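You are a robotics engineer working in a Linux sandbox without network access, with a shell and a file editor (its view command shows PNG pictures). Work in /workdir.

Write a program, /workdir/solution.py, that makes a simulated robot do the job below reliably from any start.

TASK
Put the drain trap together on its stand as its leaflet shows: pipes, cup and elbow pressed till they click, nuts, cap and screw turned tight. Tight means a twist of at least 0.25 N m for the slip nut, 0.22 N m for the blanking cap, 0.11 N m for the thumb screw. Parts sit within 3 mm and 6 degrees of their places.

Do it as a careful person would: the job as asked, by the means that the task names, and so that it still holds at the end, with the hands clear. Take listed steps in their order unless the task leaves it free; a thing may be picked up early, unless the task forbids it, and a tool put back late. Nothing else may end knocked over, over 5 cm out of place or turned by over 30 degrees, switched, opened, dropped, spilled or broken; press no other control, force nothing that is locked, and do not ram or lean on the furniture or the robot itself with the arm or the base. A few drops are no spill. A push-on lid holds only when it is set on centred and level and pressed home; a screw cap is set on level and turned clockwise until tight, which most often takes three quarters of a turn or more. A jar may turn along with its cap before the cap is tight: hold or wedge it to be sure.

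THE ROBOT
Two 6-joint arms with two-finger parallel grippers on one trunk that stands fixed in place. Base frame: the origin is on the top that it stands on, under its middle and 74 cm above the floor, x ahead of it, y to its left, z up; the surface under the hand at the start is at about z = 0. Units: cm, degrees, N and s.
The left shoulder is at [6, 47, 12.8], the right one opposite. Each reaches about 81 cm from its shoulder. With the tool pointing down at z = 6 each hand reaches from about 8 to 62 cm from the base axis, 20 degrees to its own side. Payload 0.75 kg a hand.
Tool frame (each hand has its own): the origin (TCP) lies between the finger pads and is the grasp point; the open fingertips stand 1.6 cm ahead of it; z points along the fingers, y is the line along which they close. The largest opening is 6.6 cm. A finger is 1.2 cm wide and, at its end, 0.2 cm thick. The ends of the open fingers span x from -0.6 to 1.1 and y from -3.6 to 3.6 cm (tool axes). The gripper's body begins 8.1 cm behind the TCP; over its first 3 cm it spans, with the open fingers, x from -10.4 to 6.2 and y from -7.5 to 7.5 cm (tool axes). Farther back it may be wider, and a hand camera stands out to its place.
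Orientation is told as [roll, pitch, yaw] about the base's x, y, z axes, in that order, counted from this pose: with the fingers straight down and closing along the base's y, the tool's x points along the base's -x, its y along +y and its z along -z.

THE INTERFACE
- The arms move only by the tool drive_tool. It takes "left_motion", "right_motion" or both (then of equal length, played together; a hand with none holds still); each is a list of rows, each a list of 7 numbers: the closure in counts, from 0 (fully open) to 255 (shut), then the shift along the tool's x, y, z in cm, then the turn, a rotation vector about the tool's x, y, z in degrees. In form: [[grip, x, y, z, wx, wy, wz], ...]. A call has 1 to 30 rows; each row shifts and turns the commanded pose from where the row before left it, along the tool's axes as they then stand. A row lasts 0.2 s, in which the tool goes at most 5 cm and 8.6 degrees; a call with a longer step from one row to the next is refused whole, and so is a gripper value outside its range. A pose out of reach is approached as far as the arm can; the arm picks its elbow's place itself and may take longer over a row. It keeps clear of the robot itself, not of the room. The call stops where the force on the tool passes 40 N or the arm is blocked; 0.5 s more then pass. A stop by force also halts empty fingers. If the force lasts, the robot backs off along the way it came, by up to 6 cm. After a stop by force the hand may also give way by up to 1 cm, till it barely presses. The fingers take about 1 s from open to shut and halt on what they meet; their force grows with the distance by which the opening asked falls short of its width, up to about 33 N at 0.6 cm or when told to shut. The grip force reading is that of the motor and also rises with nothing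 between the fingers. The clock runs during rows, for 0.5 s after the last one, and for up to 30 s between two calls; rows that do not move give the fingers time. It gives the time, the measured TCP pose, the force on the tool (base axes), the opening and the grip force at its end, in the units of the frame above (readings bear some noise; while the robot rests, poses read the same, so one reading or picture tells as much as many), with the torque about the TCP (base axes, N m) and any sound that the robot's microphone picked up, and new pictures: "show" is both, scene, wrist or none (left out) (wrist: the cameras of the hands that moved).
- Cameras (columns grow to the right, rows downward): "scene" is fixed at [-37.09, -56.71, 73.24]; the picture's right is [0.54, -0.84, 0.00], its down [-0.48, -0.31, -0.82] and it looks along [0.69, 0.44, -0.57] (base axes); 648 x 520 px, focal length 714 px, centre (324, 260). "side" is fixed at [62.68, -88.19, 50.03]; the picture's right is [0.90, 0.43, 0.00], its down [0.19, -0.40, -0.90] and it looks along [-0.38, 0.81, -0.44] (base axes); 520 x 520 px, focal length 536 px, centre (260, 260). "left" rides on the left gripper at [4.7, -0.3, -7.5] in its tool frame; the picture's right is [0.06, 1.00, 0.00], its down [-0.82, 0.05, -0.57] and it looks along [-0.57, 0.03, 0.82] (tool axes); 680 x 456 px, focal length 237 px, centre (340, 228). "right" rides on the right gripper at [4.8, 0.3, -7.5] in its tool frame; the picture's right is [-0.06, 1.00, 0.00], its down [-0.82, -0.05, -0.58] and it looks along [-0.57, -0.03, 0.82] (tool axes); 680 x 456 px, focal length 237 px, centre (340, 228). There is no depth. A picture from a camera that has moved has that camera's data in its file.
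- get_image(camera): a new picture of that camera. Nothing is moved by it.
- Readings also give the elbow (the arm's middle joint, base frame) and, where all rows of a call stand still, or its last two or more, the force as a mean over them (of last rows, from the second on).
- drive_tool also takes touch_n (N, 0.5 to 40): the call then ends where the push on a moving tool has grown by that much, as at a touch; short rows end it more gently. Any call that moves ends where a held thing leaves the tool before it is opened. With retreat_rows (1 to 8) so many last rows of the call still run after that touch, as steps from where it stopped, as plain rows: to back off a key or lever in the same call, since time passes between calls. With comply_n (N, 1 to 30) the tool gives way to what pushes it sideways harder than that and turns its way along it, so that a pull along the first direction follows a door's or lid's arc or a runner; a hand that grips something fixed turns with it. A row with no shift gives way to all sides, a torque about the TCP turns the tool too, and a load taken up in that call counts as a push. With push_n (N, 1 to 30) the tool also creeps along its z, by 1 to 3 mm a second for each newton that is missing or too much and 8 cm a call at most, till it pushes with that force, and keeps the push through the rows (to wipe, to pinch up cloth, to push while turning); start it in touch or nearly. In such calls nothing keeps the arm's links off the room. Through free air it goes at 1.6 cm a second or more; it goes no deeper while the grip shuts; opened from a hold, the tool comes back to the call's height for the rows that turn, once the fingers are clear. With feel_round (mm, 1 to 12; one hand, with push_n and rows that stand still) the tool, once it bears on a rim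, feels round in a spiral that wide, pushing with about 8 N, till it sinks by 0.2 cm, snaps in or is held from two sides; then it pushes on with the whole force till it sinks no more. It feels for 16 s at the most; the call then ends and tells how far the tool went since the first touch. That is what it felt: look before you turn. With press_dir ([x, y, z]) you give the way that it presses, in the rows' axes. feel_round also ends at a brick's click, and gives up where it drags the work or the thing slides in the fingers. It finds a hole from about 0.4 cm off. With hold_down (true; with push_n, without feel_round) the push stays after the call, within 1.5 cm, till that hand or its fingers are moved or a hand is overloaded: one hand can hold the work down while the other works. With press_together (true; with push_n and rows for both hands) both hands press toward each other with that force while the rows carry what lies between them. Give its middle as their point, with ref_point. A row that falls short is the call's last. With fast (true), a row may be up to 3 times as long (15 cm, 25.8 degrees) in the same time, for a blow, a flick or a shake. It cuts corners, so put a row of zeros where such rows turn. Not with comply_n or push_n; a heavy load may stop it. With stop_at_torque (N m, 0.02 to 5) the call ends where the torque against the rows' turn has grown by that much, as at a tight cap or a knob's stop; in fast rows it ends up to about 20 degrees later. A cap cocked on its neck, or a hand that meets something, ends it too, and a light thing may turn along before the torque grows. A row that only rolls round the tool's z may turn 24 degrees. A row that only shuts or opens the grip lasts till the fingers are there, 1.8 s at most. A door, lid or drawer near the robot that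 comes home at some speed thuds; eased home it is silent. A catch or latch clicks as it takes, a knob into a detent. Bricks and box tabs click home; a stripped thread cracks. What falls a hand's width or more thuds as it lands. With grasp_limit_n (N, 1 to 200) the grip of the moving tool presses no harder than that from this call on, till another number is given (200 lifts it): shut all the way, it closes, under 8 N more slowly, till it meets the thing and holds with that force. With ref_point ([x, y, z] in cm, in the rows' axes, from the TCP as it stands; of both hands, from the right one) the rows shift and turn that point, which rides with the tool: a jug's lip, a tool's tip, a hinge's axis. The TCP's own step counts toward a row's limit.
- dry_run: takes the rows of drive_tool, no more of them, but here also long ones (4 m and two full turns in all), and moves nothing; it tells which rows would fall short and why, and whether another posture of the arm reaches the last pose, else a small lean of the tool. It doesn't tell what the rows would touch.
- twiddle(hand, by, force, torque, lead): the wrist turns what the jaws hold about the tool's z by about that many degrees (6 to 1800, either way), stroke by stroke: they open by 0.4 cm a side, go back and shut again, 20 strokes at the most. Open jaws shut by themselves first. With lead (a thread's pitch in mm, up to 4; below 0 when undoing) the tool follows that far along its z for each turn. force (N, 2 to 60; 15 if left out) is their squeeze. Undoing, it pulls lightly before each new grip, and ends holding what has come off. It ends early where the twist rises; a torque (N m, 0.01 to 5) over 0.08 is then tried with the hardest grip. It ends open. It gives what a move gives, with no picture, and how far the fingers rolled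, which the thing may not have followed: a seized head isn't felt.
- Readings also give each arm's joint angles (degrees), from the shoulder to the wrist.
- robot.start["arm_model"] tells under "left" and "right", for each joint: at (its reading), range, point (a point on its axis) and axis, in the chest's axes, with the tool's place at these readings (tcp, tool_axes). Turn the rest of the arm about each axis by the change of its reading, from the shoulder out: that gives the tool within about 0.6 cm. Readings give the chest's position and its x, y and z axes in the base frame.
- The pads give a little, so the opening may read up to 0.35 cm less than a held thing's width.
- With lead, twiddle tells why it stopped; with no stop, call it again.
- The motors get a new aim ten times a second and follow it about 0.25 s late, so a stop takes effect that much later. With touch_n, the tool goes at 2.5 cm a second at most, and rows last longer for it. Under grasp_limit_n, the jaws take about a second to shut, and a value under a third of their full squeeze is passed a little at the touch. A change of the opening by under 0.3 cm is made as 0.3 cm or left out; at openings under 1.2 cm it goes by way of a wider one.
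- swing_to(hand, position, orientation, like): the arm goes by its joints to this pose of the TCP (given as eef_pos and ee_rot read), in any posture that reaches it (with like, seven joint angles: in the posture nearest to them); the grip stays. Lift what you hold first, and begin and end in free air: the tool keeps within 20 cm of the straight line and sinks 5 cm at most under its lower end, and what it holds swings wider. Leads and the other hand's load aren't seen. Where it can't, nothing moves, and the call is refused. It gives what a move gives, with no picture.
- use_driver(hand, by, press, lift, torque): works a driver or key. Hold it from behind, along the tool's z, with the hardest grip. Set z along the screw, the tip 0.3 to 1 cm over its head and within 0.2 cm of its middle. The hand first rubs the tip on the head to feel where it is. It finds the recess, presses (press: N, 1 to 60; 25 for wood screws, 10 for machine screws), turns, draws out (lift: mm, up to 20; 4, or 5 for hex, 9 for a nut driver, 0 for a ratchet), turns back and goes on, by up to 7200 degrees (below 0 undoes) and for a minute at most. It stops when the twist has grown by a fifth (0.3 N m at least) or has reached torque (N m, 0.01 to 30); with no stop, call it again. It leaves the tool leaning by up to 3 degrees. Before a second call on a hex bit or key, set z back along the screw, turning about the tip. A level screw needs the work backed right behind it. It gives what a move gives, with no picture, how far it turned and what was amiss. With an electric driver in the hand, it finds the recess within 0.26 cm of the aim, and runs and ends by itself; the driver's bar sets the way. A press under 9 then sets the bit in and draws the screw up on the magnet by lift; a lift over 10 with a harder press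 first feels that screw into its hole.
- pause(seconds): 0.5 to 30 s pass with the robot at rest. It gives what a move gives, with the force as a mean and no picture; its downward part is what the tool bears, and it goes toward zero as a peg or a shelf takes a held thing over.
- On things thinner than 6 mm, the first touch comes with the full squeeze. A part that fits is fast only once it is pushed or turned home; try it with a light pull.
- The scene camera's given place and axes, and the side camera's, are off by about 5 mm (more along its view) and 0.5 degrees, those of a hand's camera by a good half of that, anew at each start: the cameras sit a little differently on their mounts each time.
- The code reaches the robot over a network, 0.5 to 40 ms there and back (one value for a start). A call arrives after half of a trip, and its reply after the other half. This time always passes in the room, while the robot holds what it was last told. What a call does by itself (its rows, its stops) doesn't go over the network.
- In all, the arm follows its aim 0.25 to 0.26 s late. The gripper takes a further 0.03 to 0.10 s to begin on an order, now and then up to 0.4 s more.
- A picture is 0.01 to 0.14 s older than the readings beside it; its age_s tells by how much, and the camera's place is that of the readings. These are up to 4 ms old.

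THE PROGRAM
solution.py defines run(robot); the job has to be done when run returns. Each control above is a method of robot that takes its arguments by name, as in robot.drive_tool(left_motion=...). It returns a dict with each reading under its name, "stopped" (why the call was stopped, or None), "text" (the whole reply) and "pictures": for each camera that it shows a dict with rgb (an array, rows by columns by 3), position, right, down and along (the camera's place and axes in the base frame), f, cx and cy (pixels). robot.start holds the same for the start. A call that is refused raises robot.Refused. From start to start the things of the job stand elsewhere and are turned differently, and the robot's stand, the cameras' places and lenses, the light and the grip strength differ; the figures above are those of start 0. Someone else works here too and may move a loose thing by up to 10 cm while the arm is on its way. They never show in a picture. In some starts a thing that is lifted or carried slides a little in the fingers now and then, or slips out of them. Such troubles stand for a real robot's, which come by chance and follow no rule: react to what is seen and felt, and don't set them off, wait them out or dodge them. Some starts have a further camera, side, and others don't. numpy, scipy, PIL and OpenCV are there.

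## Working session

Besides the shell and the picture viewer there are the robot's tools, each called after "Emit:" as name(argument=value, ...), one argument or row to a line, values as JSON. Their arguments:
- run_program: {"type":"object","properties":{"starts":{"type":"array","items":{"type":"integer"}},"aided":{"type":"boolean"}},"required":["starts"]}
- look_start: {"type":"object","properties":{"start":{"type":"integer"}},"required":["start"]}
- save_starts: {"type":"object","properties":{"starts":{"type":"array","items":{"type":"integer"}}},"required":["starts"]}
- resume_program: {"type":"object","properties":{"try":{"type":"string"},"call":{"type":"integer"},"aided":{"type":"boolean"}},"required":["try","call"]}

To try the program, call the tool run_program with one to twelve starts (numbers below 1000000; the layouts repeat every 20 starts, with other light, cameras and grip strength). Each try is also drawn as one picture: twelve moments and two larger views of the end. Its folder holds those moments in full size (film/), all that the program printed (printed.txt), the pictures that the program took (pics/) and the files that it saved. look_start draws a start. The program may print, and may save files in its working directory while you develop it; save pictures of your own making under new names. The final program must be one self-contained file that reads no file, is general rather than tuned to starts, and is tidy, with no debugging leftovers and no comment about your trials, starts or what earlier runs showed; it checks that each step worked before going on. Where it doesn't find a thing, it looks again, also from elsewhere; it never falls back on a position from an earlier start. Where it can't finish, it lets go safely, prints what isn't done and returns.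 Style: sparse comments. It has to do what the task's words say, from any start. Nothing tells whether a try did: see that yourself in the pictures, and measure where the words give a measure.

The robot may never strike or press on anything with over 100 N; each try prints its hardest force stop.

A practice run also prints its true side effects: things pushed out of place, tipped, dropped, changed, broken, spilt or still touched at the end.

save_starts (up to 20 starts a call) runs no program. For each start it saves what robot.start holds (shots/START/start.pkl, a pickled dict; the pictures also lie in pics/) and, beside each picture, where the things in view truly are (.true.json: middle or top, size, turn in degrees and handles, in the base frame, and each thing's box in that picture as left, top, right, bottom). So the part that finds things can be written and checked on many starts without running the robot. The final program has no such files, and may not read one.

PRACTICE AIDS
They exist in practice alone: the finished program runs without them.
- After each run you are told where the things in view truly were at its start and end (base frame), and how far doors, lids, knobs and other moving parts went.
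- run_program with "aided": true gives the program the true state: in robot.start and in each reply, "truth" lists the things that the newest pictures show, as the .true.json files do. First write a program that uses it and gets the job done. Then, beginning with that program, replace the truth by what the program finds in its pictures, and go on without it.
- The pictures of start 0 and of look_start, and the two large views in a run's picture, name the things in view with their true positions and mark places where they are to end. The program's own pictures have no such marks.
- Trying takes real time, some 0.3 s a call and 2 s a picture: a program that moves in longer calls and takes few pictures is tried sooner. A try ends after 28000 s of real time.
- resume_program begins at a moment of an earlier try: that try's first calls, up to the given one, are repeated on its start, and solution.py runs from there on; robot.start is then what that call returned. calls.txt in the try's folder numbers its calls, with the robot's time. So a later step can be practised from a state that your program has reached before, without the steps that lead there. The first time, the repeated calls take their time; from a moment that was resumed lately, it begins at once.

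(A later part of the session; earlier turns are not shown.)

Emit:
run_program(
  starts=[100,101,102,103,104,105,106,107,108,109,110,111],
  aided=false,
)

```text
start 100: the program ran to its end; ended at 1688 s after 1075 calls; force stops 0; side effects: tp screw is still touched; picture: runs/044_start100/film.png
truly, at the start (base frame, cm): pipe seal middle [23.8, 22.5, 2.1], turned -90.0 degrees; pipe seal middle [23.8, -33.5, 2.1], turned -90.0 degrees; branch washer middle [23.8, -25.5, 2.0], turned -90.0 degrees; waste gasket middle [23.8, 14.5, 2.0], turned -90.0 degrees; waste flange middle [32.3, 14.5, 1.7], turned -90.0 degrees; strainer dome middle [48.9, -24.4, 1.4], turned -94.0 degrees; long pipe middle [35.7, -2.5, 2.5], turned -34.0 degrees; short pipe middle [41.0, -20.2, 2.4], turned 111.0 degrees; slip nut middle [26.9, 29.8, 1.6], turned -83.0 degrees; slip nut middle [37.7, -43.5, 1.0], turned 171.0 degrees; outlet elbow middle [36.3, -31.3, 2.6], turned 111.0 degrees; blanking cap middle [47.3, 0.3, 1.0], turned 134.0 degrees; waste cup middle [51.1, 24.2, 3.2], turned -47.0 degrees; thumb screw middle [41.5, 5.9, 1.8], turned 86.0 degrees; trap stand middle [27.3, -5.5, 5.9], turned -90.0 degrees; trap parts board middle [32.3, -5.5, 1.1], turned -90.0 degrees
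truly, at the end (base frame, cm): pipe seal middle [27.3, -4.5, 11.2], turned -12.0 degrees; pipe seal middle [27.3, -13.0, 11.2], turned 177.0 degrees; branch washer middle [27.2, 2.9, 9.6], turned -45.0 degrees; waste gasket middle [27.2, -4.6, 20.1], turned 0.0 degrees; waste flange middle [27.2, -4.6, 19.8], turned -114.0 degrees; strainer dome middle [48.9, -24.4, 1.4], turned -94.0 degrees; long pipe middle [27.2, -4.5, 13.0], turned 45.0 degrees; short pipe middle [27.2, -13.0, 12.0], turned -16.0 degrees; slip nut middle [27.2, -4.5, 10.9], turned -75.0 degrees; slip nut middle [27.2, -13.0, 10.9], turned 160.0 degrees; outlet elbow middle [27.2, -13.7, 16.2], turned -90.0 degrees; blanking cap middle [27.2, 3.0, 9.4], turned -38.0 degrees; waste cup middle [27.2, -4.5, 18.0], turned 92.0 degrees; thumb screw middle [26.9, -4.9, 24.6], turned 60.0 degrees; trap stand middle [27.2, -5.5, 5.9], turned -90.0 degrees; trap parts board middle [32.3, -5.5, 1.1], turned -90.0 degrees
Trouble: the slip nut does not lie as it did.
Trouble: the thumb screw does not go in.
Trouble: there is no free spot for the thumb screw.
Trouble: there is no free spot for the thumb screw.
Trouble: there is no free spot for the thumb screw.
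Trouble: there is no free spot for the thumb screw.
Trouble: there is no free spot for the thumb screw.
Trouble: there is no free spot for the thumb screw.
Trouble: there is no free spot for the thumb screw.
Trouble: there is no free spot for the thumb screw.
Trouble: there is no free spot for the thumb screw.
Trouble: there is no free spot for the thumb screw.
Trouble: there is no free spot for the thumb screw.
Trouble: there is no free spot for the thumb screw.
Trouble: there is no free spot for the thumb screw.
Trouble: there is no free spot for the thumb screw.
Trouble: there is no free spot for the thumb screw.
Trouble: there is no free spot for the thumb screw.
Stopped: there is no free spot for the thumb screw. Not done: thumb screw, strainer dome.
While standing clear: there is no free spot for the thumb screw.

start 101: the program ran to its end; ended at 1956 s after 1231 calls; force stops 0; side effects: none; picture: runs/044_start101/film.png
truly, at the start (base frame, cm): pipe seal middle [28.8, 22.5, 2.1], turned -90.0 degrees; pipe seal middle [28.8, -33.5, 2.1], turned -90.0 degrees; branch washer middle [28.8, -25.5, 2.0], turned -90.0 degrees; waste gasket middle [28.8, 14.5, 2.0], turned -90.0 degrees; waste flange middle [44.6, 0.2, 1.7], turned -168.0 degrees; strainer dome middle [37.2, -20.4, 2.8], turned 83.0 degrees; long pipe middle [53.8, 8.9, 1.5], turned -94.0 degrees; short pipe middle [52.5, -15.2, 1.9], turned 0.0 degrees; slip nut middle [39.5, 26.4, 1.9], turned 143.0 degrees; slip nut middle [49.0, -31.9, 1.9], turned 40.0 degrees; outlet elbow middle [44.7, -41.1, 2.1], turned -172.0 degrees; blanking cap middle [49.6, -21.6, 1.9], turned 12.0 degrees; waste cup middle [53.4, 26.8, 2.4], turned -110.0 degrees; thumb screw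 middle [36.2, 9.3, 1.8], turned 137.0 degrees; trap stand middle [32.3, -5.5, 5.9], turned -90.0 degrees; trap parts board middle [37.3, -5.5, 1.1], turned -90.0 degrees
truly, at the end (base frame, cm): pipe seal middle [32.2, -4.5, 11.2], turned -15.0 degrees; branch washer middle [32.2, 3.1, 9.6], turned 4.0 degrees; waste gasket middle [32.2, -4.4, 20.1], turned -134.0 degrees; waste flange middle [32.1, -4.4, 19.8], turned -139.0 degrees; strainer dome middle [32.2, -4.4, 21.2], turned 25.0 degrees; long pipe middle [32.2, -4.5, 13.0], turned -135.0 degrees; short pipe middle [32.2, -12.9, 12.0], turned -141.0 degrees; slip nut middle [32.2, -4.5, 10.9], turned -137.0 degrees; slip nut middle [32.2, -13.0, 10.9], turned 155.0 degrees; outlet elbow middle [32.2, -13.6, 16.2], turned -90.0 degrees; blanking cap middle [32.2, 3.0, 9.4], turned 22.0 degrees; waste cup middle [32.2, -4.4, 18.0], turned 121.0 degrees; thumb screw middle [32.2, -4.4, 20.2], turned 172.0 degrees; yellow t-shirt middle [36.9, -60.7, 3.7], its own corners (two of the hem, then the upper outer ends) [[37.3, -68.6, 0.6], [36.5, -61.4, 0.6], [46.7, -55.8, 0.6], [29.2, -66.2, 0.6]], the middle of its top edge [39.2, -52.3, 1.0], 21% lying open; washing basket middle [37.8, -61.0, 4.0], turned 0.0 degrees; trap stand middle [32.2, -5.5, 5.9], turned -90.0 degrees
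Trouble: the branch washer does not go in.
Trouble: the branch washer does not go in.
Trouble: the branch washer does not go in.
Trouble: the fingers missed the branch washer.
The trap is put together.

start 102: the program ran to its end; ended at 2105 s after 1329 calls; force stops 1, the hardest at 40 N; side effects: none; picture: runs/044_start102/film.png
truly, at the start (base frame, cm): pipe seal middle [28.8, 22.5, 2.1], turned -90.0 degrees; pipe seal middle [28.8, -33.5, 2.1], turned -90.0 degrees; branch washer middle [28.8, -25.5, 2.0], turned -90.0 degrees; waste gasket middle [28.8, 14.5, 2.0], turned -90.0 degrees; waste flange middle [44.7, 7.5, 1.7], turned 83.0 degrees; strainer dome middle [47.5, -19.9, 2.8], turned 32.0 degrees; long pipe middle [51.9, 9.9, 2.1], turned 0.0 degrees; short pipe middle [49.0, -27.2, 2.4], turned -11.0 degrees; slip nut middle [42.4, 29.6, 1.6], turned -178.0 degrees; slip nut middle [35.9, -44.5, 1.0], turned 10.0 degrees; outlet elbow middle [44.4, -34.1, 2.6], turned 21.0 degrees; blanking cap middle [52.0, -3.3, 1.4], turned -158.0 degrees; waste cup middle [37.7, 16.0, 3.0], turned 167.0 degrees; thumb screw middle [40.2, -4.3, 1.8], turned -163.0 degrees; trap stand middle [32.3, -5.5, 5.9], turned -90.0 degrees; trap parts board middle [37.3, -5.5, 1.1], turned -90.0 degrees
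truly, at the end (base frame, cm): pipe seal middle [31.9, -4.4, 11.2], turned -10.0 degrees; pipe seal middle [32.0, -13.0, 11.2], turned 127.0 degrees; branch washer middle [31.8, 3.1, 9.6], turned 60.0 degrees; waste gasket middle [31.9, -4.4, 20.1], turned -99.0 degrees; waste flange middle [31.9, -4.3, 19.8], turned -135.0 degrees; strainer dome middle [31.9, -4.2, 21.2], turned 48.0 degrees; long pipe middle [31.9, -4.4, 13.0], turned -117.0 degrees; short pipe middle [32.0, -12.9, 12.0], turned 175.0 degrees; slip nut middle [31.9, -4.4, 10.9], turned 3.0 degrees; slip nut middle [32.1, -12.9, 10.9], turned -126.0 degrees; outlet elbow middle [32.1, -13.6, 16.2], turned -89.0 degrees; blanking cap middle [31.8, 3.1, 9.4], turned 89.0 degrees; waste cup middle [31.9, -4.4, 18.0], turned 41.0 degrees; thumb screw middle [31.9, -4.4, 20.3], turned -36.0 degrees; yellow t-shirt middle [36.9, -60.7, 3.7], its own corners (two of the hem, then the upper outer ends) [[37.3, -68.6, 0.6], [36.5, -61.4, 0.6], [46.7, -55.8, 0.6], [29.2, -66.2, 0.6]], the middle of its top edge [39.2, -52.3, 1.0], 21% lying open; washing basket middle [37.8, -61.0, 4.0], turned 0.0 degrees
Trouble: the blanking cap does not lie as it did.
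Trouble: the waste gasket has slipped out of the fingers.
The trap is put together.

start 103: the program ran to its end; ended at 2010 s after 1291 calls; force stops 0; side effects: none; picture: runs/044_start103/film.png
truly, at the start (base frame, cm): pipe seal middle [28.8, 22.5, 2.1], turned -90.0 degrees; pipe seal middle [28.8, -33.5, 2.1], turned -90.0 degrees; branch washer middle [28.8, -25.5, 2.0], turned -90.0 degrees; waste gasket middle [28.8, 14.5, 2.0], turned -90.0 degrees; waste flange middle [52.2, -1.9, 1.2], turned 18.0 degrees; strainer dome middle [49.1, 5.2, 2.8], turned -95.0 degrees; long pipe middle [53.4, 11.2, 1.6], turned 16.0 degrees; short pipe middle [43.6, -9.3, 2.4], turned 176.0 degrees; slip nut middle [51.1, 23.1, 1.7], turned 142.0 degrees; slip nut middle [35.7, -35.3, 1.9], turned -51.0 degrees; outlet elbow middle [46.3, -37.4, 2.6], turned 86.0 degrees; blanking cap middle [34.7, -26.2, 1.9], turned 29.0 degrees; waste cup middle [35.1, 34.8, 2.1], turned 153.0 degrees; thumb screw middle [54.0, -13.0, 0.9], turned 103.0 degrees; trap stand middle [32.3, -5.5, 5.9], turned -90.0 degrees; trap parts board middle [37.3, -5.5, 1.1], turned -90.0 degrees
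truly, at the end (base frame, cm): pipe seal middle [32.1, -4.5, 11.2], turned -24.0 degrees; pipe seal middle [32.3, -13.0, 11.2], turned 135.0 degrees; waste gasket middle [32.2, -4.5, 20.1], turned -127.0 degrees; waste flange middle [32.1, -4.5, 19.8], turned 103.0 degrees; strainer dome middle [32.2, -4.6, 21.2], turned 11.0 degrees; long pipe middle [32.1, -4.5, 13.0], turned 161.0 degrees; short pipe middle [32.2, -13.0, 12.0], turned 95.0 degrees; slip nut middle [32.1, -4.5, 10.9], turned 81.0 degrees; slip nut middle [32.2, -13.0, 10.9], turned 167.0 degrees; outlet elbow middle [32.2, -13.8, 16.2], turned -89.0 degrees; blanking cap middle [32.1, 3.0, 9.4], turned -100.0 degrees; waste cup middle [32.1, -4.5, 18.0], turned 33.0 degrees; thumb screw middle [32.1, -4.5, 20.3], turned 118.0 degrees; yellow t-shirt middle [36.9, -60.7, 3.7], its own corners (two of the hem, then the upper outer ends) [[37.3, -68.6, 0.6], [36.5, -61.4, 0.6], [46.7, -55.8, 0.6], [29.2, -66.2, 0.6]], the middle of its top edge [39.2, -52.3, 1.0], 21% lying open; washing basket middle [37.8, -61.0, 4.0], turned 0.0 degrees; trap stand middle [32.2, -5.5, 5.9], turned -90.0 degrees
Trouble: the trap is in the way to the waste flange.
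The trap is put together.

start 104: the program ran to its end; ended at 2127 s after 1335 calls; force stops 0; side effects: none; picture: runs/044_start104/film.png
truly, at the start (base frame, cm): pipe seal middle [28.8, 22.5, 2.1], turned -90.0 degrees; pipe seal middle [28.8, -33.5, 2.1], turned -90.0 degrees; branch washer middle [28.8, -25.5, 2.0], turned -90.0 degrees; waste gasket middle [28.8, 14.5, 2.0], turned -90.0 degrees; waste flange middle [37.3, 12.1, 1.7], turned 139.0 degrees; strainer dome middle [53.4, -8.7, 1.4], turned -98.0 degrees; long pipe middle [55.8, 7.8, 1.5], turned 14.0 degrees; short pipe middle [52.2, -26.9, 2.1], turned 0.0 degrees; slip nut middle [26.7, 29.0, 1.8], turned -179.0 degrees; slip nut middle [38.0, -40.8, 1.6], turned 95.0 degrees; outlet elbow middle [47.0, -37.3, 2.6], turned 46.0 degrees; blanking cap middle [46.6, -18.7, 1.9], turned -159.0 degrees; waste cup middle [36.0, 21.2, 3.0], turned 10.0 degrees; thumb screw middle [47.5, 1.3, 1.8], turned 153.0 degrees; trap stand middle [32.3, -5.5, 5.9], turned -90.0 degrees; trap parts board middle [37.3, -5.5, 1.1], turned -90.0 degrees
truly, at the end (base frame, cm): pipe seal middle [32.0, -4.8, 11.2], turned -22.0 degrees; branch washer middle [32.1, 2.7, 9.6], turned 78.0 degrees; waste gasket middle [32.1, -4.8, 20.1], turned -82.0 degrees; waste flange middle [32.1, -4.8, 19.8], turned 57.0 degrees; strainer dome middle [32.1, -4.8, 21.2], turned 121.0 degrees; long pipe middle [32.1, -4.8, 13.0], turned -31.0 degrees; short pipe middle [32.0, -13.3, 12.0], turned 120.0 degrees; slip nut middle [32.1, -4.8, 10.9], turned -6.0 degrees; slip nut middle [32.1, -13.3, 10.9], turned -21.0 degrees; outlet elbow middle [32.0, -14.0, 16.2], turned -90.0 degrees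; blanking cap middle [32.1, 2.7, 9.4], turned 91.0 degrees; waste cup middle [32.1, -4.8, 18.0], turned -142.0 degrees; yellow t-shirt middle [36.9, -60.7, 3.7], its own corners (two of the hem, then the upper outer ends) [[37.3, -68.6, 0.6], [36.5, -61.4, 0.6], [46.7, -55.8, 0.6], [29.2, -66.2, 0.6]], the middle of its top edge [39.2, -52.3, 1.0], 21% lying open; washing basket middle [37.8, -61.0, 4.0], turned 0.0 degrees; trap stand middle [32.1, -5.8, 5.9], turned -90.0 degrees; trap leaflet middle [66.7, 36.2, 13.3], turned -90.0 degrees
Trouble: the long pipe has slid in the fingers.
Trouble: the hand is held off the thumb screw.
The trap is put together.

start 105: the program ran to its end; ended at 2579 s after 1563 calls; force stops 0; side effects: none; picture: runs/044_start105/film.png
truly, at the start (base frame, cm): pipe seal middle [28.8, 27.5, 2.1], turned -90.0 degrees; pipe seal middle [28.8, -28.5, 2.1], turned -90.0 degrees; branch washer middle [28.8, -20.5, 2.0], turned -90.0 degrees; waste gasket middle [28.8, 19.5, 2.0], turned -90.0 degrees; waste flange middle [51.1, -4.9, 1.4], turned 178.0 degrees; strainer dome middle [53.8, -17.0, 1.9], turned 14.0 degrees; long pipe middle [35.4, 18.8, 2.4], turned 165.0 degrees; short pipe middle [44.6, -14.3, 2.4], turned -101.0 degrees; slip nut middle [42.7, 29.9, 1.9], turned 100.0 degrees; slip nut middle [37.3, -28.5, 1.9], turned -90.0 degrees; outlet elbow middle [49.0, -34.4, 2.5], turned -114.0 degrees; blanking cap middle [47.8, -20.7, 1.9], turned 140.0 degrees; waste cup middle [53.5, 31.8, 2.3], turned -179.0 degrees; thumb screw middle [53.9, 3.4, 0.9], turned 166.0 degrees; trap stand middle [32.3, -0.5, 5.9], turned -90.0 degrees; trap parts board middle [37.3, -0.5, 1.1], turned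 -90.0 degrees
truly, at the end (base frame, cm): pipe seal middle [32.1, 0.4, 11.2], turned 82.0 degrees; pipe seal middle [32.1, -8.1, 11.2], turned 134.0 degrees; branch washer middle [32.1, 7.9, 9.6], turned 58.0 degrees; waste gasket middle [32.2, 0.5, 20.2], turned -17.0 degrees; waste flange middle [32.1, 0.5, 19.9], turned -61.0 degrees; strainer dome middle [53.8, -17.0, 1.9], turned 14.0 degrees; long pipe middle [32.1, 0.4, 13.1], turned -117.0 degrees; short pipe middle [32.1, -8.1, 12.0], turned -179.0 degrees; slip nut middle [32.1, 0.4, 10.9], turned -102.0 degrees; slip nut middle [32.1, -8.1, 10.9], turned -65.0 degrees; outlet elbow middle [32.1, -8.8, 16.2], turned -90.0 degrees; blanking cap middle [32.1, 7.9, 9.4], turned -124.0 degrees; waste cup middle [32.1, 0.4, 18.2], turned 163.0 degrees; thumb screw middle [32.1, 0.4, 20.6], turned 154.0 degrees; yellow t-shirt middle [36.9, -55.7, 3.7], its own corners (two of the hem, then the upper outer ends) [[37.3, -63.6, 0.6], [36.5, -56.4, 0.6], [46.7, -50.8, 0.6], [29.2, -61.2, 0.6]], the middle of its top edge [39.2, -47.3, 1.0], 21% lying open; washing basket middle [37.8, -56.0, 4.0], turned 0.0 degrees
Trouble: the branch washer does not go in.
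Trouble: the hand is held off the thumb screw.
Trouble: the fingers missed the thumb screw.
Trouble: the fingers missed the thumb screw.
Trouble: the hand is held off the thumb screw.
Trouble: the fingers missed the thumb screw.
Trouble: the fingers missed the thumb screw.
Trouble: the fingers missed the thumb screw.
Trouble: the fingers missed the thumb screw.
Trouble: the hand is held off the thumb screw.
Trouble: the hand is held off the thumb screw.
Trouble: the fingers missed the thumb screw.
Trouble: the hand is held off the thumb screw.
Trouble: the fingers missed the thumb screw.
Trouble: the fingers missed the thumb screw.
Trouble: the fingers missed the thumb screw.
Trouble: the hand is held off the thumb screw.
Trouble: the fingers missed the thumb screw.
Stopped: the fingers missed the thumb screw. Not done: thumb screw, strainer dome.

start 106: the program ran to its end; ended at 2311 s after 1410 calls; force stops 0; side effects: none; picture: runs/044_start106/film.png
truly, at the start (base frame, cm): pipe seal middle [28.8, 32.5, 2.1], turned -90.0 degrees; pipe seal middle [28.8, -23.5, 2.1], turned -90.0 degrees; branch washer middle [28.8, -15.5, 2.0], turned -90.0 degrees; waste gasket middle [28.8, 24.5, 2.0], turned -90.0 degrees; waste flange middle [36.4, 21.4, 1.7], turned -85.0 degrees; strainer dome middle [43.0, -11.1, 2.8], turned 32.0 degrees; long pipe middle [47.4, 11.8, 2.4], turned -177.0 degrees; short pipe middle [43.1, 2.3, 2.5], turned -146.0 degrees; slip nut middle [31.7, 45.5, 1.0], turned -87.0 degrees; slip nut middle [34.5, -33.6, 1.0], turned -167.0 degrees; outlet elbow middle [53.1, -22.8, 1.9], turned 59.0 degrees; blanking cap middle [51.3, -9.8, 1.5], turned -127.0 degrees; waste cup middle [44.0, 48.1, 2.1], turned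 -170.0 degrees; thumb screw middle [43.3, 18.8, 1.8], turned -139.0 degrees; yellow t-shirt middle [36.9, -50.7, 3.7], its own corners (two of the hem, then the upper outer ends) [[37.3, -58.6, 0.6], [36.5, -51.4, 0.6], [46.7, -45.8, 0.6], [29.2, -56.2, 0.6]], the middle of its top edge [39.2, -42.3, 1.0], 21% lying open; washing basket middle [37.8, -51.0, 4.0], turned 0.0 degrees
truly, at the end (base frame, cm): pipe seal middle [31.5, 4.7, 11.2], turned 99.0 degrees; pipe seal middle [31.0, -3.7, 11.2], turned 169.0 degrees; branch washer middle [31.9, 12.1, 9.6], turned 116.0 degrees; waste gasket middle [31.5, 4.6, 20.1], turned -96.0 degrees; waste flange middle [31.5, 4.6, 19.8], turned 26.0 degrees; strainer dome middle [31.4, 4.6, 21.2], turned -31.0 degrees; long pipe middle [31.5, 4.6, 13.0], turned -27.0 degrees; short pipe middle [31.0, -3.8, 12.0], turned -72.0 degrees; slip nut middle [31.5, 4.6, 10.9], turned -145.0 degrees; slip nut middle [31.0, -3.8, 10.9], turned 113.0 degrees; outlet elbow middle [31.0, -4.5, 16.2], turned -92.0 degrees; blanking cap middle [31.9, 12.1, 9.4], turned -20.0 degrees; waste cup middle [31.5, 4.6, 18.0], turned -31.0 degrees; yellow t-shirt middle [36.9, -50.7, 3.7], its own corners (two of the hem, then the upper outer ends) [[37.3, -58.6, 0.6], [36.5, -51.4, 0.6], [46.7, -45.8, 0.6], [29.2, -56.2, 0.6]], the middle of its top edge [39.2, -42.3, 1.0], 21% lying open; washing basket middle [37.8, -51.0, 4.0], turned 0.0 degrees; tap leaflet middle [66.7, -40.2, 13.3], turned -90.0 degrees
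Trouble: the branch washer does not lie as it did.
Trouble: the fingers missed the slip nut.
The trap is put together.

start 107: the program ran to its end; ended at 1724 s after 1100 calls; force stops 0; side effects: none; picture: runs/044_start107/film.png
truly, at the start (base frame, cm): pipe seal middle [28.8, 22.5, 2.1], turned -90.0 degrees; pipe seal middle [28.8, -33.5, 2.1], turned -90.0 degrees; branch washer middle [28.8, -25.5, 2.0], turned -90.0 degrees; waste gasket middle [28.8, 14.5, 2.0], turned -90.0 degrees; waste flange middle [43.3, -4.4, 1.7], turned -171.0 degrees; strainer dome middle [44.8, -18.3, 2.8], turned 19.0 degrees; long pipe middle [53.3, 6.4, 2.4], turned -180.0 degrees; short pipe middle [43.8, 4.1, 2.4], turned 128.0 degrees; slip nut middle [33.2, 31.7, 1.0], turned -68.0 degrees; slip nut middle [42.3, -34.3, 1.9], turned 93.0 degrees; outlet elbow middle [53.8, -34.3, 1.7], turned -81.0 degrees; blanking cap middle [53.2, -25.6, 1.0], turned -178.0 degrees; waste cup middle [48.1, 19.3, 3.0], turned -54.0 degrees; thumb screw middle [53.0, -10.6, 0.9], turned 35.0 degrees; trap stand middle [32.3, -5.5, 5.9], turned -90.0 degrees; trap parts board middle [37.3, -5.5, 1.1], turned -90.0 degrees
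truly, at the end (base frame, cm): pipe seal middle [32.2, -4.6, 11.2], turned -14.0 degrees; waste gasket middle [32.1, -4.6, 20.1], turned -129.0 degrees; waste flange middle [32.2, -4.6, 19.8], turned -125.0 degrees; strainer dome middle [32.2, -4.5, 21.2], turned -9.0 degrees; long pipe middle [32.2, -4.6, 13.0], turned 104.0 degrees; short pipe middle [32.2, -13.1, 12.0], turned -151.0 degrees; slip nut middle [32.2, -4.6, 10.9], turned 83.0 degrees; slip nut middle [32.2, -13.1, 10.9], turned 43.0 degrees; outlet elbow middle [32.2, -13.8, 16.2], turned -90.0 degrees; blanking cap middle [32.2, 2.9, 9.4], turned -69.0 degrees; waste cup middle [32.2, -4.6, 18.0], turned 18.0 degrees; yellow t-shirt middle [36.9, -60.7, 3.7], its own corners (two of the hem, then the upper outer ends) [[37.3, -68.6, 0.6], [36.5, -61.4, 0.6], [46.7, -55.8, 0.6], [29.2, -66.2, 0.6]], the middle of its top edge [39.2, -52.3, 1.0], 21% lying open; washing basket middle [37.8, -61.0, 4.0], turned 0.0 degrees; trap leaflet middle [66.0, 36.5, 13.3], turned -90.0 degrees; trap stand middle [32.2, -5.6, 5.9], turned -90.0 degrees; tap leaflet middle [66.7, -50.2, 13.3], turned -90.0 degrees
The trap is put together.

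start 108: the program ran to its end; ended at 1956 s after 1238 calls; force stops 0; side effects: none; picture: runs/044_start108/film.png
truly, at the start (base frame, cm): pipe seal middle [28.8, 22.5, 2.1], turned -90.0 degrees; pipe seal middle [28.8, -33.5, 2.1], turned -90.0 degrees; branch washer middle [28.8, -25.5, 2.0], turned -90.0 degrees; waste gasket middle [28.8, 14.5, 2.0], turned -90.0 degrees; waste flange middle [47.6, -13.3, 1.7], turned 148.0 degrees; strainer dome middle [41.9, 6.4, 2.8], turned 126.0 degrees; long pipe middle [43.7, -0.3, 2.4], turned -157.0 degrees; short pipe middle [54.0, -4.7, 1.6], turned -44.0 degrees; slip nut middle [36.1, 26.0, 1.9], turned -25.0 degrees; slip nut middle [39.8, -30.7, 1.9], turned -169.0 degrees; outlet elbow middle [35.7, -42.3, 1.7], turned -136.0 degrees; blanking cap middle [34.9, -21.8, 1.9], turned 40.0 degrees; waste cup middle [47.3, 35.7, 2.1], turned 145.0 degrees; thumb screw middle [55.8, -28.9, 0.9], turned 176.0 degrees; trap stand middle [32.3, -5.5, 5.9], turned -90.0 degrees; trap parts board middle [37.3, -5.5, 1.1], turned -90.0 degrees
truly, at the end (base frame, cm): pipe seal middle [32.0, -4.9, 11.2], turned 56.0 degrees; pipe seal middle [32.0, -13.3, 11.2], turned 152.0 degrees; branch washer middle [32.0, 2.7, 9.6], turned 60.0 degrees; waste gasket middle [32.0, -4.8, 20.1], turned -110.0 degrees; waste flange middle [31.9, -4.8, 19.8], turned -24.0 degrees; strainer dome middle [31.9, -4.7, 21.2], turned 160.0 degrees; long pipe middle [32.0, -4.8, 13.0], turned 59.0 degrees; short pipe middle [32.0, -13.3, 12.0], turned -96.0 degrees; slip nut middle [32.0, -4.8, 10.9], turned -1.0 degrees; slip nut middle [32.0, -13.3, 10.9], turned -144.0 degrees; outlet elbow middle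 [32.0, -14.0, 16.2], turned -90.0 degrees; blanking cap middle [32.0, 2.7, 9.4], turned -39.0 degrees; waste cup middle [32.0, -4.8, 18.0], turned -105.0 degrees; thumb screw middle [32.0, -4.8, 20.3], turned -65.0 degrees; yellow t-shirt middle [36.9, -60.7, 3.7], its own corners (two of the hem, then the upper outer ends) [[37.3, -68.6, 0.6], [36.5, -61.4, 0.6], [46.7, -55.8, 0.6], [29.2, -66.2, 0.6]], the middle of its top edge [39.2, -52.3, 1.0], 21% lying open; washing basket middle [37.8, -61.0, 4.0], turned 0.0 degrees
The trap is put together.

start 109: the program ran to its end; ended at 1920 s after 1277 calls; force stops 0; side effects: none; picture: runs/044_start109/film.png
truly, at the start (base frame, cm): pipe seal middle [28.8, 22.5, 2.1], turned -90.0 degrees; pipe seal middle [28.8, -33.5, 2.1], turned -90.0 degrees; branch washer middle [28.8, -25.5, 2.0], turned -90.0 degrees; waste gasket middle [28.8, 14.5, 2.0], turned -90.0 degrees; waste flange middle [45.5, 6.0, 1.7], turned 19.0 degrees; strainer dome middle [49.0, -16.5, 2.8], turned 101.0 degrees; long pipe middle [53.4, -7.2, 1.5], turned -70.0 degrees; short pipe middle [43.8, -28.7, 2.4], turned -176.0 degrees; slip nut middle [35.1, 28.2, 1.9], turned 103.0 degrees; slip nut middle [39.4, -38.3, 1.9], turned 154.0 degrees; outlet elbow middle [47.2, -36.9, 2.6], turned -147.0 degrees; blanking cap middle [51.8, -25.9, 1.4], turned -80.0 degrees; waste cup middle [48.9, 31.1, 2.3], turned -2.0 degrees; thumb screw middle [46.0, 12.2, 1.8], turned -139.0 degrees; trap stand middle [32.3, -5.5, 5.9], turned -90.0 degrees; trap parts board middle [37.3, -5.5, 1.1], turned -90.0 degrees
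truly, at the end (base frame, cm): pipe seal middle [32.0, -4.7, 11.2], turned -13.0 degrees; pipe seal middle [32.0, -13.0, 11.2], turned 148.0 degrees; branch washer middle [32.0, 2.8, 9.6], turned 73.0 degrees; waste gasket middle [31.9, -4.7, 20.1], turned -121.0 degrees; waste flange middle [32.0, -4.6, 19.8], turned 93.0 degrees; strainer dome middle [31.9, -4.6, 21.2], turned 40.0 degrees; long pipe middle [32.0, -4.7, 13.0], turned -138.0 degrees; short pipe middle [32.0, -13.1, 12.0], turned -61.0 degrees; slip nut middle [32.0, -4.7, 10.9], turned 171.0 degrees; slip nut middle [32.0, -13.2, 10.9], turned 23.0 degrees; outlet elbow middle [32.0, -13.9, 16.2], turned -90.0 degrees; blanking cap middle [32.0, 2.8, 9.4], turned -16.0 degrees; waste cup middle [32.0, -4.7, 18.0], turned 118.0 degrees; yellow t-shirt middle [36.9, -60.7, 3.7], its own corners (two of the hem, then the upper outer ends) [[37.3, -68.6, 0.6], [36.5, -61.4, 0.6], [46.7, -55.8, 0.6], [29.2, -66.2, 0.6]], the middle of its top edge [39.2, -52.3, 1.0], 21% lying open; washing basket middle [37.8, -61.0, 4.0], turned 0.0 degrees; trap stand middle [32.0, -5.7, 5.9], turned -90.0 degrees
Trouble: the short pipe does not lie as it did.
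Trouble: the fingers missed the thumb screw.
The trap is put together.

start 110: the program ran to its end; ended at 1664 s after 1063 calls; force stops 0; side effects: none; picture: runs/044_start110/film.png
truly, at the start (base frame, cm): pipe seal middle [28.8, 32.5, 2.1], turned -90.0 degrees; pipe seal middle [28.8, -23.5, 2.1], turned -90.0 degrees; branch washer middle [28.8, -15.5, 2.0], turned -90.0 degrees; waste gasket middle [28.8, 24.5, 2.0], turned -90.0 degrees; waste flange middle [37.3, 24.5, 1.7], turned -90.0 degrees; strainer dome middle [52.2, 9.2, 1.9], turned 101.0 degrees; long pipe middle [40.9, 8.8, 2.4], turned 153.0 degrees; short pipe middle [49.0, -9.5, 2.4], turned 56.0 degrees; slip nut middle [30.4, 45.3, 1.0], turned 117.0 degrees; slip nut middle [40.0, -33.6, 1.0], turned -137.0 degrees; outlet elbow middle [50.6, -32.3, 1.7], turned -46.0 degrees; blanking cap middle [51.0, -16.0, 1.6], turned -4.0 degrees; waste cup middle [45.7, 41.0, 2.3], turned -175.0 degrees; thumb screw middle [52.7, 24.7, 0.9], turned -109.0 degrees; yellow t-shirt middle [36.9, -50.7, 3.7], its own corners (two of the hem, then the upper outer ends) [[37.3, -58.6, 0.6], [36.5, -51.4, 0.6], [46.7, -45.8, 0.6], [29.2, -56.2, 0.6]], the middle of its top edge [39.2, -42.3, 1.0], 21% lying open; washing basket middle [37.8, -51.0, 4.0], turned 0.0 degrees
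truly, at the end (base frame, cm): pipe seal middle [32.0, 5.7, 11.2], turned 29.0 degrees; pipe seal middle [32.1, -2.7, 11.2], turned 135.0 degrees; branch washer middle [32.1, 13.2, 9.6], turned 170.0 degrees; waste gasket middle [32.1, 5.8, 20.1], turned 74.0 degrees; waste flange middle [32.1, 5.8, 19.8], turned 74.0 degrees; strainer dome middle [32.1, 5.7, 21.2], turned 88.0 degrees; long pipe middle [32.0, 5.8, 13.0], turned 89.0 degrees; short pipe middle [32.0, -2.7, 12.0], turned -151.0 degrees; slip nut middle [32.0, 5.8, 10.9], turned 140.0 degrees; slip nut middle [32.0, -2.7, 10.9], turned -8.0 degrees; outlet elbow middle [32.0, -3.5, 16.2], turned -90.0 degrees; blanking cap middle [32.1, 13.3, 9.4], turned 175.0 degrees; waste cup middle [32.1, 5.8, 18.0], turned -46.0 degrees; yellow t-shirt middle [36.9, -50.7, 3.7], its own corners (two of the hem, then the upper outer ends) [[37.3, -58.6, 0.6], [36.5, -51.4, 0.6], [46.7, -45.8, 0.6], [29.2, -56.2, 0.6]], the middle of its top edge [39.2, -42.3, 1.0], 21% lying open; washing basket middle [37.8, -51.0, 4.0], turned 0.0 degrees; tap leaflet middle [66.7, -40.2, 13.3], turned -90.0 degrees
Trouble: the fingers missed the branch washer.
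The trap is put together.

start 111: the program ran to its end; ended at 1807 s after 1108 calls; force stops 0; side effects: none; picture: runs/044_start111/film.png
truly, at the start (base frame, cm): pipe seal middle [23.8, 22.5, 2.1], turned -90.0 degrees; pipe seal middle [23.8, -33.5, 2.1], turned -90.0 degrees; branch washer middle [23.8, -25.5, 2.0], turned -90.0 degrees; waste gasket middle [23.8, 14.5, 2.0], turned -90.0 degrees; waste flange middle [45.8, 8.6, 1.5], turned -3.0 degrees; strainer dome middle [48.3, -4.8, 1.9], turned 104.0 degrees; long pipe middle [48.0, 0.8, 1.6], turned -7.0 degrees; short pipe middle [33.6, -23.7, 2.4], turned 153.0 degrees; slip nut middle [32.5, 34.8, 1.0], turned 28.0 degrees; slip nut middle [31.1, -40.1, 1.8], turned 104.0 degrees; outlet elbow middle [38.4, -36.7, 2.6], turned 41.0 degrees; blanking cap middle [47.4, -19.3, 1.0], turned 46.0 degrees; waste cup middle [43.8, 17.4, 3.0], turned 95.0 degrees; thumb screw middle [49.0, -13.2, 0.9], turned -19.0 degrees; trap stand middle [27.3, -5.5, 5.9], turned -90.0 degrees; trap parts board middle [32.3, -5.5, 1.1], turned -90.0 degrees
truly, at the end (base frame, cm): pipe seal middle [27.0, -4.7, 11.2], turned 13.0 degrees; pipe seal middle [27.0, -13.2, 11.2], turned -169.0 degrees; branch washer middle [27.1, 2.8, 9.6], turned -92.0 degrees; waste gasket middle [27.0, -4.8, 20.1], turned -2.0 degrees; waste flange middle [27.0, -4.8, 19.8], turned 52.0 degrees; strainer dome middle [27.1, -4.7, 21.2], turned -150.0 degrees; long pipe middle [27.0, -4.7, 13.0], turned 97.0 degrees; short pipe middle [27.0, -13.2, 12.0], turned -90.0 degrees; slip nut middle [27.0, -4.7, 10.9], turned 121.0 degrees; slip nut middle [27.0, -13.2, 10.9], turned -10.0 degrees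; outlet elbow middle [27.0, -13.9, 16.2], turned -90.0 degrees; blanking cap middle [27.0, 2.8, 9.4], turned 156.0 degrees; waste cup middle [27.0, -4.7, 18.0], turned 90.0 degrees; thumb screw middle [27.0, -4.7, 20.2], turned -20.0 degrees; yellow t-shirt middle [31.9, -60.7, 3.7], its own corners (two of the hem, then the upper outer ends) [[32.3, -68.6, 0.6], [31.5, -61.4, 0.6], [41.7, -55.8, 0.6], [24.2, -66.2, 0.6]], the middle of its top edge [34.2, -52.3, 1.0], 21% lying open; washing basket middle [32.8, -61.0, 4.0], turned 0.0 degrees
Trouble: the waste flange does not lie as it did.
The trap is put together.
```

```bash
cd /workdir; ls runs/044_start100 runs/044_start105; ls runs/044_start100/pics | wc -l; ls runs/044_start100/pics | tail -30; tail -60 runs/044_start100/calls.txt | cut -c1-260
```

```text
runs/044_start100:
calls.txt
film
film.png
pics
printed.txt
solution.py

runs/044_start105:
calls.txt
film
film.png
pics
printed.txt
solution.py
484
941_right.json
941_right.png
943_right.json
943_right.png
947_right.json
947_right.png
963_right.json
963_right.png
966_left.json
966_left.png
968_left.json
968_left.png
974_left.json
974_left.png
977_left.json
977_left.png
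979_left.json
979_left.png
982_left.json
982_left.png
985_left.json
985_left.png
989_left.json
989_left.png
991_left.json
991_left.png
993_left.json
993_left.png
999_left.json
999_left.png
1016 1615.9 s drive_tool
1017 1618.2 s drive_tool
1018 1620.5 s drive_tool
1019 1622.8 s drive_tool
1020 1625.1 s drive_tool
1021 1627.4 s drive_tool
1022 1628.3 s drive_tool
1023 1628.3 s get_image
1024 1629.4 s drive_tool
1025 1630.3 s drive_tool
1026 1631.2 s drive_tool
1027 1632.9 s drive_tool
1028 1634.7 s drive_tool
1029 1635.6 s drive_tool
1030 1636.5 s drive_tool
1031 1638.4 s drive_tool
1032 1639.3 s drive_tool
1033 1640.0 s drive_tool
1034 1641.7 s drive_tool
1035 1642.6 s drive_tool
1036 1643.3 s drive_tool
1037 1645.2 s drive_tool
1038 1646.1 s drive_tool
1039 1646.8 s drive_tool
1040 1648.7 s drive_tool
1041 1649.6 s drive_tool
1042 1650.3 s drive_tool
1043 1652.0 s drive_tool
1044 1653.0 s drive_tool
1045 1653.7 s drive_tool
1046 1655.5 s drive_tool
1047 1656.4 s drive_tool
1048 1657.1 s drive_tool
1049 1659.0 s drive_tool
1050 1659.9 s drive_tool
1051 1660.6 s drive_tool
1052 1662.3 s drive_tool
1053 1663.3 s drive_tool
1054 1664.0 s drive_tool
1055 1665.8 s drive_tool
1056 1666.7 s drive_tool
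1057 1667.4 s drive_tool
1058 1669.2 s drive_tool
1059 1670.1 s drive_tool
1060 1670.8 s drive_tool
1061 1672.6 s drive_tool
1062 1673.5 s drive_tool
1063 1674.2 s drive_tool
1064 1676.0 s drive_tool
1065 1676.9 s drive_tool
1066 1677.6 s drive_tool
1067 1679.4 s drive_tool
1068 1680.3 s drive_tool
1069 1681.0 s drive_tool
1070 1682.7 s drive_tool
1071 1683.6 s drive_tool
1072 1684.3 s drive_tool
1073 1686.1 s drive_tool
1074 1687.0 s drive_tool
1075 1687.8 s drive_tool
```

View /workdir/runs/044_start100/film.png

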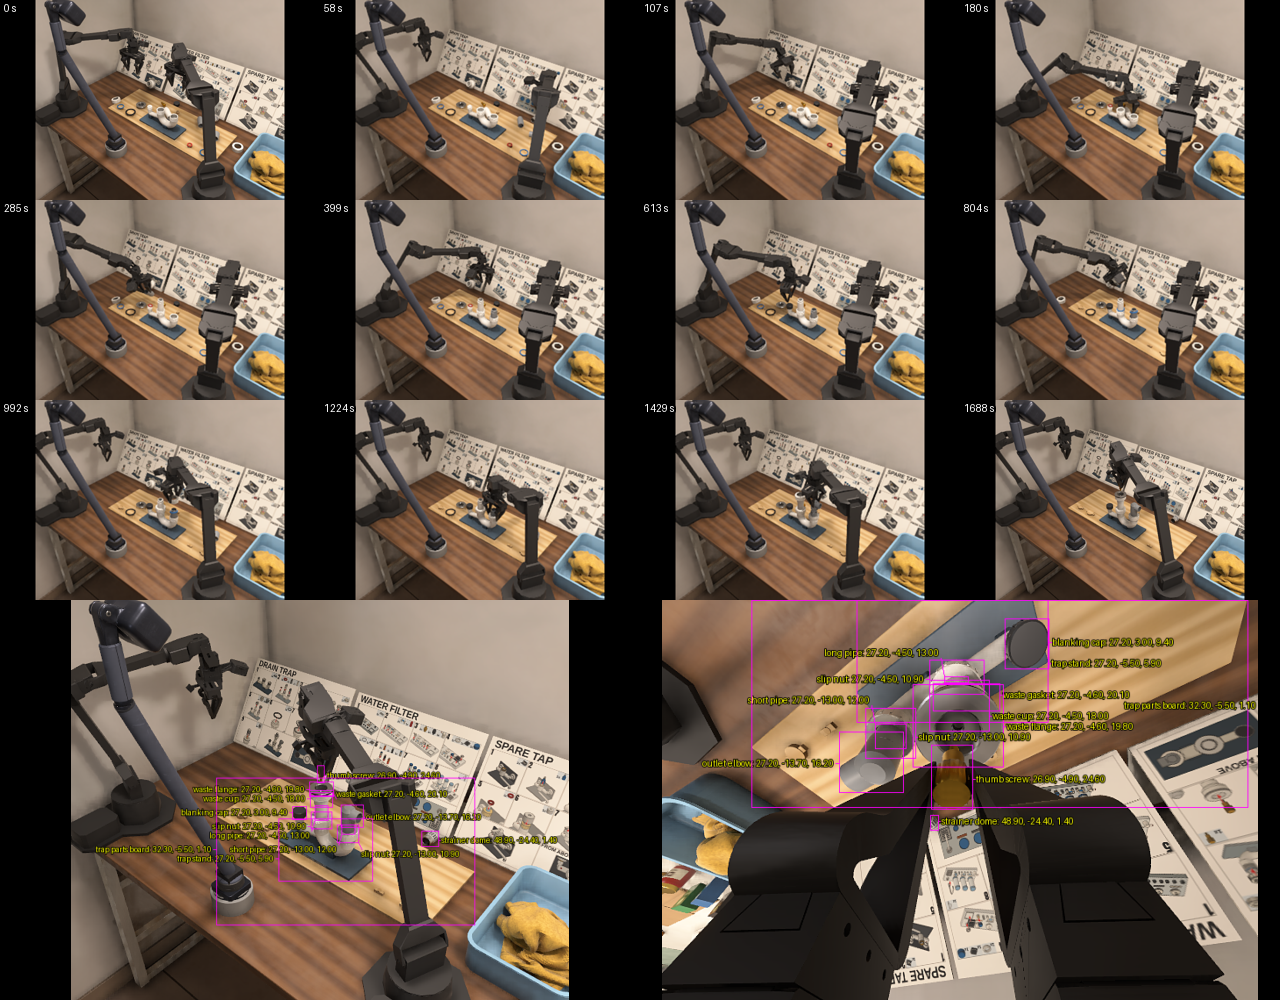

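```bash
cd /workdir; ls runs/044_start100/pics/*.png | sed 's/.*\///' | sort -n | tail -22 | tr '\n' ' '; echo; cat runs/044_start100/pics/1023_right.json; echo; sed -n '995,1025p' runs/044_start100/calls.txt | tr '\n' ';'; echo; cat dev/mont.py; cat dev/harness.py; cat dev/x10.py
```

```text
993_left.png 999_left.png 1001_left.png 1006_left.png 1010_right.png 1012_right.png 1019_right.png 1022_right.png 1024_right.png 1027_right.png 1038_right.png 1041_left.png 1043_left.png 1049_left.png 1051_left.png 1053_right.png 1055_right.png 1061_right.png 1066_right.png 1068_right.png 1073_right.png 1085_right.png 

995 1582.0 s drive_tool;996 1583.3 s drive_tool;997 1584.4 s drive_tool;998 1586.9 s drive_tool;999 1587.0 s get_image;1000 1592.5 s drive_tool;1001 1599.2 s drive_tool;1002 1601.1 s drive_tool;1003 1602.2 s drive_tool;1004 1602.2 s get_image;1005 1604.2 s drive_tool;1006 1604.2 s get_image;1007 1605.4 s drive_tool;1008 1606.5 s drive_tool;1009 1607.6 s drive_tool;1010 1608.7 s drive_tool;1011 1608.8 s get_image;1012 1609.9 s drive_tool;1013 1611.4 s drive_tool;1014 1613.0 s drive_tool;1015 1613.9 s drive_tool;1016 1615.9 s drive_tool;1017 1618.2 s drive_tool;1018 1620.5 s drive_tool;1019 1622.8 s drive_tool;1020 1625.1 s drive_tool;1021 1627.4 s drive_tool;1022 1628.3 s drive_tool;1023 1628.3 s get_image;1024 1629.4 s drive_tool;1025 1630.3 s drive_tool;
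import sys,glob
from PIL import Image,ImageDraw
def mont(files,out,cols=3,crop=None,scale=1,rot=True):
    ims=[]
    for f in files:
        im=Image.open(f).convert('RGB')
        if rot and ('left' in f or 'right' in f): im=im.rotate(180)
        if crop: im=im.crop(crop)
        if scale!=1: im=im.resize((int(im.width*scale),int(im.height*scale)),Image.LANCZOS)
        ImageDraw.Draw(im).text((3,3),f.split('/')[-1],fill=(255,255,0)); ims.append(im)
    w=max(i.width for i in ims);h=max(i.height for i in ims)
    W=Image.new('RGB',(w*cols,h*((len(ims)+cols-1)//cols)))
    for i,im in enumerate(ims): W.paste(im,((i%cols)*w,(i//cols)*h))
    W.save(out)


# ================= development harness
import pickle,json,glob,time,traceback
np.set_printoptions(precision=2,suppress=True,linewidth=200)
CAP=[3200]
class Timeout(Exception): pass
class Spy:
    def __init__(s,robot,n=0):
        s.r,s.n,s.start,s.Refused,s.t,s.truth=robot,n,robot.start,robot.Refused,0,None
    def __getattr__(s,name):
        def call(**k):
            s.n+=1
            if s.t>CAP[0]: raise Timeout()
            try: r=getattr(s.r,name)(**k)
            except s.Refused as e: LOG.write('   #%d %s REFUSED %s\n'%(s.n,name,str(e)[:300]));raise
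            s.t=r.get('t',s.t)
            if r.get('truth'):
                s.truth=r['truth']
                if name=='get_image': pickle.dump((s.n,s.t,[(t['name'],t['centre'],t.get('yaw'),t.get('tilt')) for t in s.truth]),TRUTH);TRUTH.flush()
            if name in('drive_tool','swing_to'):
                h='left' if 'left_motion' in k or k.get('hand')=='left' else 'right'
                pickle.dump(dict(n=s.n,t=s.t,h=h,name=name,rows=len(k.get(h+'_motion',[])),text=r['text'] if 'heard' in r['text'] or r['stopped'] else '',**{a:r.get(h+'_'+a) for a in('eef_pos','ee_rot','wrist_force','mean force','torque','finger_gap','finger_force')}),CALLS);CALLS.flush()
            o={a:b for a,b in k.items() if 'motion' not in a and a not in('hand','seconds','stop_at_torque','press_dir','show','grasp_limit_n','position','orientation','like')}
            extra=[l for l in r.get('text','').split('\n') if not l.startswith(('left_','right_','t:','chest')) and 'joints allow a turn' not in l and not l.startswith('stops so far')]
            if name!='get_image' and (extra or o): LOG.write('   #%d t%.0f %s %s: %s\n'%(s.n,s.t,name,o or '',' | '.join(extra).replace('; the commanded pose is now the measured one','')[:500]));LOG.flush()
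            return r
        return call
LOG=open('log.txt','w');TRUTH=open('truth.pkl','wb');CALLS=open('calls.pkl','wb');VIEWS=open('views.pkl','wb');JOB=[None]
def note(*words):
    out=[];rec={}
    if isinstance(words[-1],Part):
        tell(JOB[0],words[-1],' '.join('%.0f'%w if isinstance(w,float) else str(w) for w in words[:-1]))
        if words[0]=='step': LOG.write('== step done %s at t %.0f cpu %.0f\n'%(words[-1].name,JOB[0].robot.t,time.process_time()))
        return
    for w in words:
        if isinstance(w,View): rec['view']=w;out.append('sure %.2f'%getattr(w,'sure',0))
        elif isinstance(w,Fit): rec['fit']=w;out.append('score %.2f n%d'%(w.score,w.count))
        elif isinstance(w,dict) and 'text' in w: out.append('F %s %s'%(w['left_finger_force'],w['right_finger_force']))
        elif isinstance(w,np.ndarray) and w.shape==(6,) and words[0]!='snug': out.append('%s %s'%(w[:3].round(2),(w[3:]/DEG).round(1)))
        elif isinstance(w,(float,np.floating)): out.append('%.2f'%w)
        else: out.append(str(w))
    job=JOB[0];LOG.write('#%d '%job.robot.n+' '.join(out)+'\n');LOG.flush()
    if 'view' in rec:
        v=rec['view'];pickle.dump(dict(n=job.robot.n,words=[w for w in words if isinstance(w,str)],png=cv2.imencode('.jpg',v.rgb,[1,95,cv2.IMWRITE_JPEG_SAMPLING_FACTOR,cv2.IMWRITE_JPEG_SAMPLING_FACTOR_444])[1],arm=v.arm.name,wood=v.arm.wood,T=v.T,free=np.packbits(v.free),f=v.f,c=v.c,sure=getattr(v,'sure',0),
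            fit=rec['fit'].T if 'fit' in rec else None,score=rec['fit'].score if 'fit' in rec else 0,tools={a.name:(a.tool,a.gap) for a in job.arms},parts=[(p.T,p.done,p.placed,p.in_hand) for p in job.parts]),VIEWS);VIEWS.flush()
def checkpoint(job,tag):
    keep=lambda d:{k:v for k,v in d.items() if k not in('robot','held','sounds')}
    st={k:v for k,v in job.robot.start.items() if k!='truth'}
    if not os.path.exists('start.pkl'): pickle.dump(st,open('start.pkl','wb'))
    pickle.dump(dict(n=job.robot.n,arms=[keep(a.__dict__) for a in job.arms],held=[job.parts.index(a.held) if a.held else None for a in job.arms],
        parts=[{k:v for k,v in p.__dict__.items() if k in STATE} for p in job.parts],base=job.fixed[-1][1]@inv(job.fixed[-1][0].at)),open('ck_%s.pkl'%tag,'wb'))
    LOG.write('== checkpoint %s at call %d, t %.0f, cpu %.0f\n'%(tag,job.robot.n,job.robot.t,time.process_time()));LOG.flush()
STATE=('T','in_hand','done','placed','clicked')
def begin(robot,make,resume=None):
    spy=Spy(robot)
    if resume:
        run_,tag=resume;ck=pickle.load(open('/workdir/runs/%s/ck_%s.pkl'%(run_,tag),'rb'));spy.start=pickle.load(open('/workdir/runs/%s/start.pkl'%run_,'rb'))
    job=JOB[0]=make(spy)
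    if resume:
        spy.n=ck['n']
        for a,d,h in zip(job.arms,ck['arms'],ck['held']): a.__dict__.update({'adrift':True,**d});a.held=None if h is None else job.parts[h]
        for p,d in zip(job.parts,ck['parts']): p.__dict__.update({k:v for k,v in d.items() if k!='seat' or d['done']})
        feet=[rod(a.shoulder*[1,1,0],a.shoulder*[1,1,.2],11) for a in job.arms]
        job.fixed=job.fixed+place([rod((0,0,0),(0,0,12),7),rod((0,0,6),(-22,0,60),4)]+feet,ck['base'])
    return job
def truth_of(s):
    out=[]
    for f in glob.glob(f'/workdir/shots/{s%20}/pics/*.true.json'):
        j=json.load(open(f))
        for t in (j if isinstance(j,list) else j['things']):
            if not any(o['name']==t['name'] and o['centre']==t['centre'] for o in out): out.append(t)
    by={t['name']:np.array(t['centre']) for t in out}
    c=(by['waste gasket']-[-3.5,20,0] if 'waste gasket' in by else by['trap stand'])*[1,1,0]
    return [dict(t,centre=np.array(t['centre'])-c) for t in out],c
START=int(os.getcwd().split('start')[-1].split('_')[0]) if 'start' in os.getcwd() else int(os.environ.get('START',7))
def tell(job,part,tag=''):
    c=truth_of(START)[1]
    held=next((a for a in job.arms if a.held is part),None)
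    if tag.startswith('!') and job.robot.truth and held: job.ears.hear(job.robot.get_image(camera=held.name))
    T=held.tool@part.in_hand if held else part.T
    ts=[dict(t,centre=t['centre']-c) for t in job.robot.truth or [] if t['name']==part.name]
    if tag.startswith('found') and not any(p.placed for p in job.parts): ts=ts or [t for t in truth_of(START)[0] if t['name']==part.name]+ts
    if tag.startswith('found'): ts=[t for t in truth_of(START)[0] if t['name']==part.name]
    if T is None: return note('TRUE',tag,part.name,'unknown',*[t['centre'] for t in ts],'')
    if not ts: return note('TRUE',tag,part.name,'believed',T[:3,3],'')
    t=min(ts,key=lambda t:norm(t['centre']-T[:3,3]))
    note('TRUE',tag,part.name,t['centre'],'tilt',t['tilt'],'yaw',t['yaw'],'believed',T[:3,3],'tilt %.0f'%(angle(T[:3,2],EZ)/DEG)+(' yaw %.1f'%(math.atan2(T[1,0],T[0,0])/DEG) if len(part.spins)==1 else ''))
MOVES=open('moves.pkl','wb');_follow=Arm.follow
def _logged(self,path,rest=0,**o):
    e=dict(arm=self.name,n=self.robot.n,q0=self.q.copy(),aim0=self.aim.copy(),slack=self.slack.copy(),path=np.asarray(path)-self.state[:6],rest=rest,o=o,adrift=self.adrift,t0=self.robot.t)
    r=_follow(self,path,rest,**o);e.update(q1=self.q.copy(),aim1=self.aim.copy(),t1=self.robot.t,stopped=r['stopped'],force=self.force,torque=r[self.name+'_torque']);pickle.dump(e,MOVES);MOVES.flush();return r
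Arm.follow=_logged
def guarded(f):
    def run(robot):
        try: f(robot)
        except Timeout: print('TIMEOUT; open:',[p.name for p in JOB[0].parts if not p.finished()])
        except Exception: t=traceback.format_exc();LOG.write(t[-900:]);LOG.flush();print(t.strip().split('\n')[-1])
    return run

@guarded
def run(robot):
    job=begin(robot,Job,None)
    try:
        job.find_stand();job.work()
    except Trouble as t: print('STOPPED',t);note('STOPPED',str(t))
    job.stand_clear();note('END t',job.robot.t)
    if job.robot.truth: job.robot.get_image(camera='scene');[tell(job,p,'END') for p in job.parts]cat: runs/044_start100/pics/1023_right.json: No such file or directory
```

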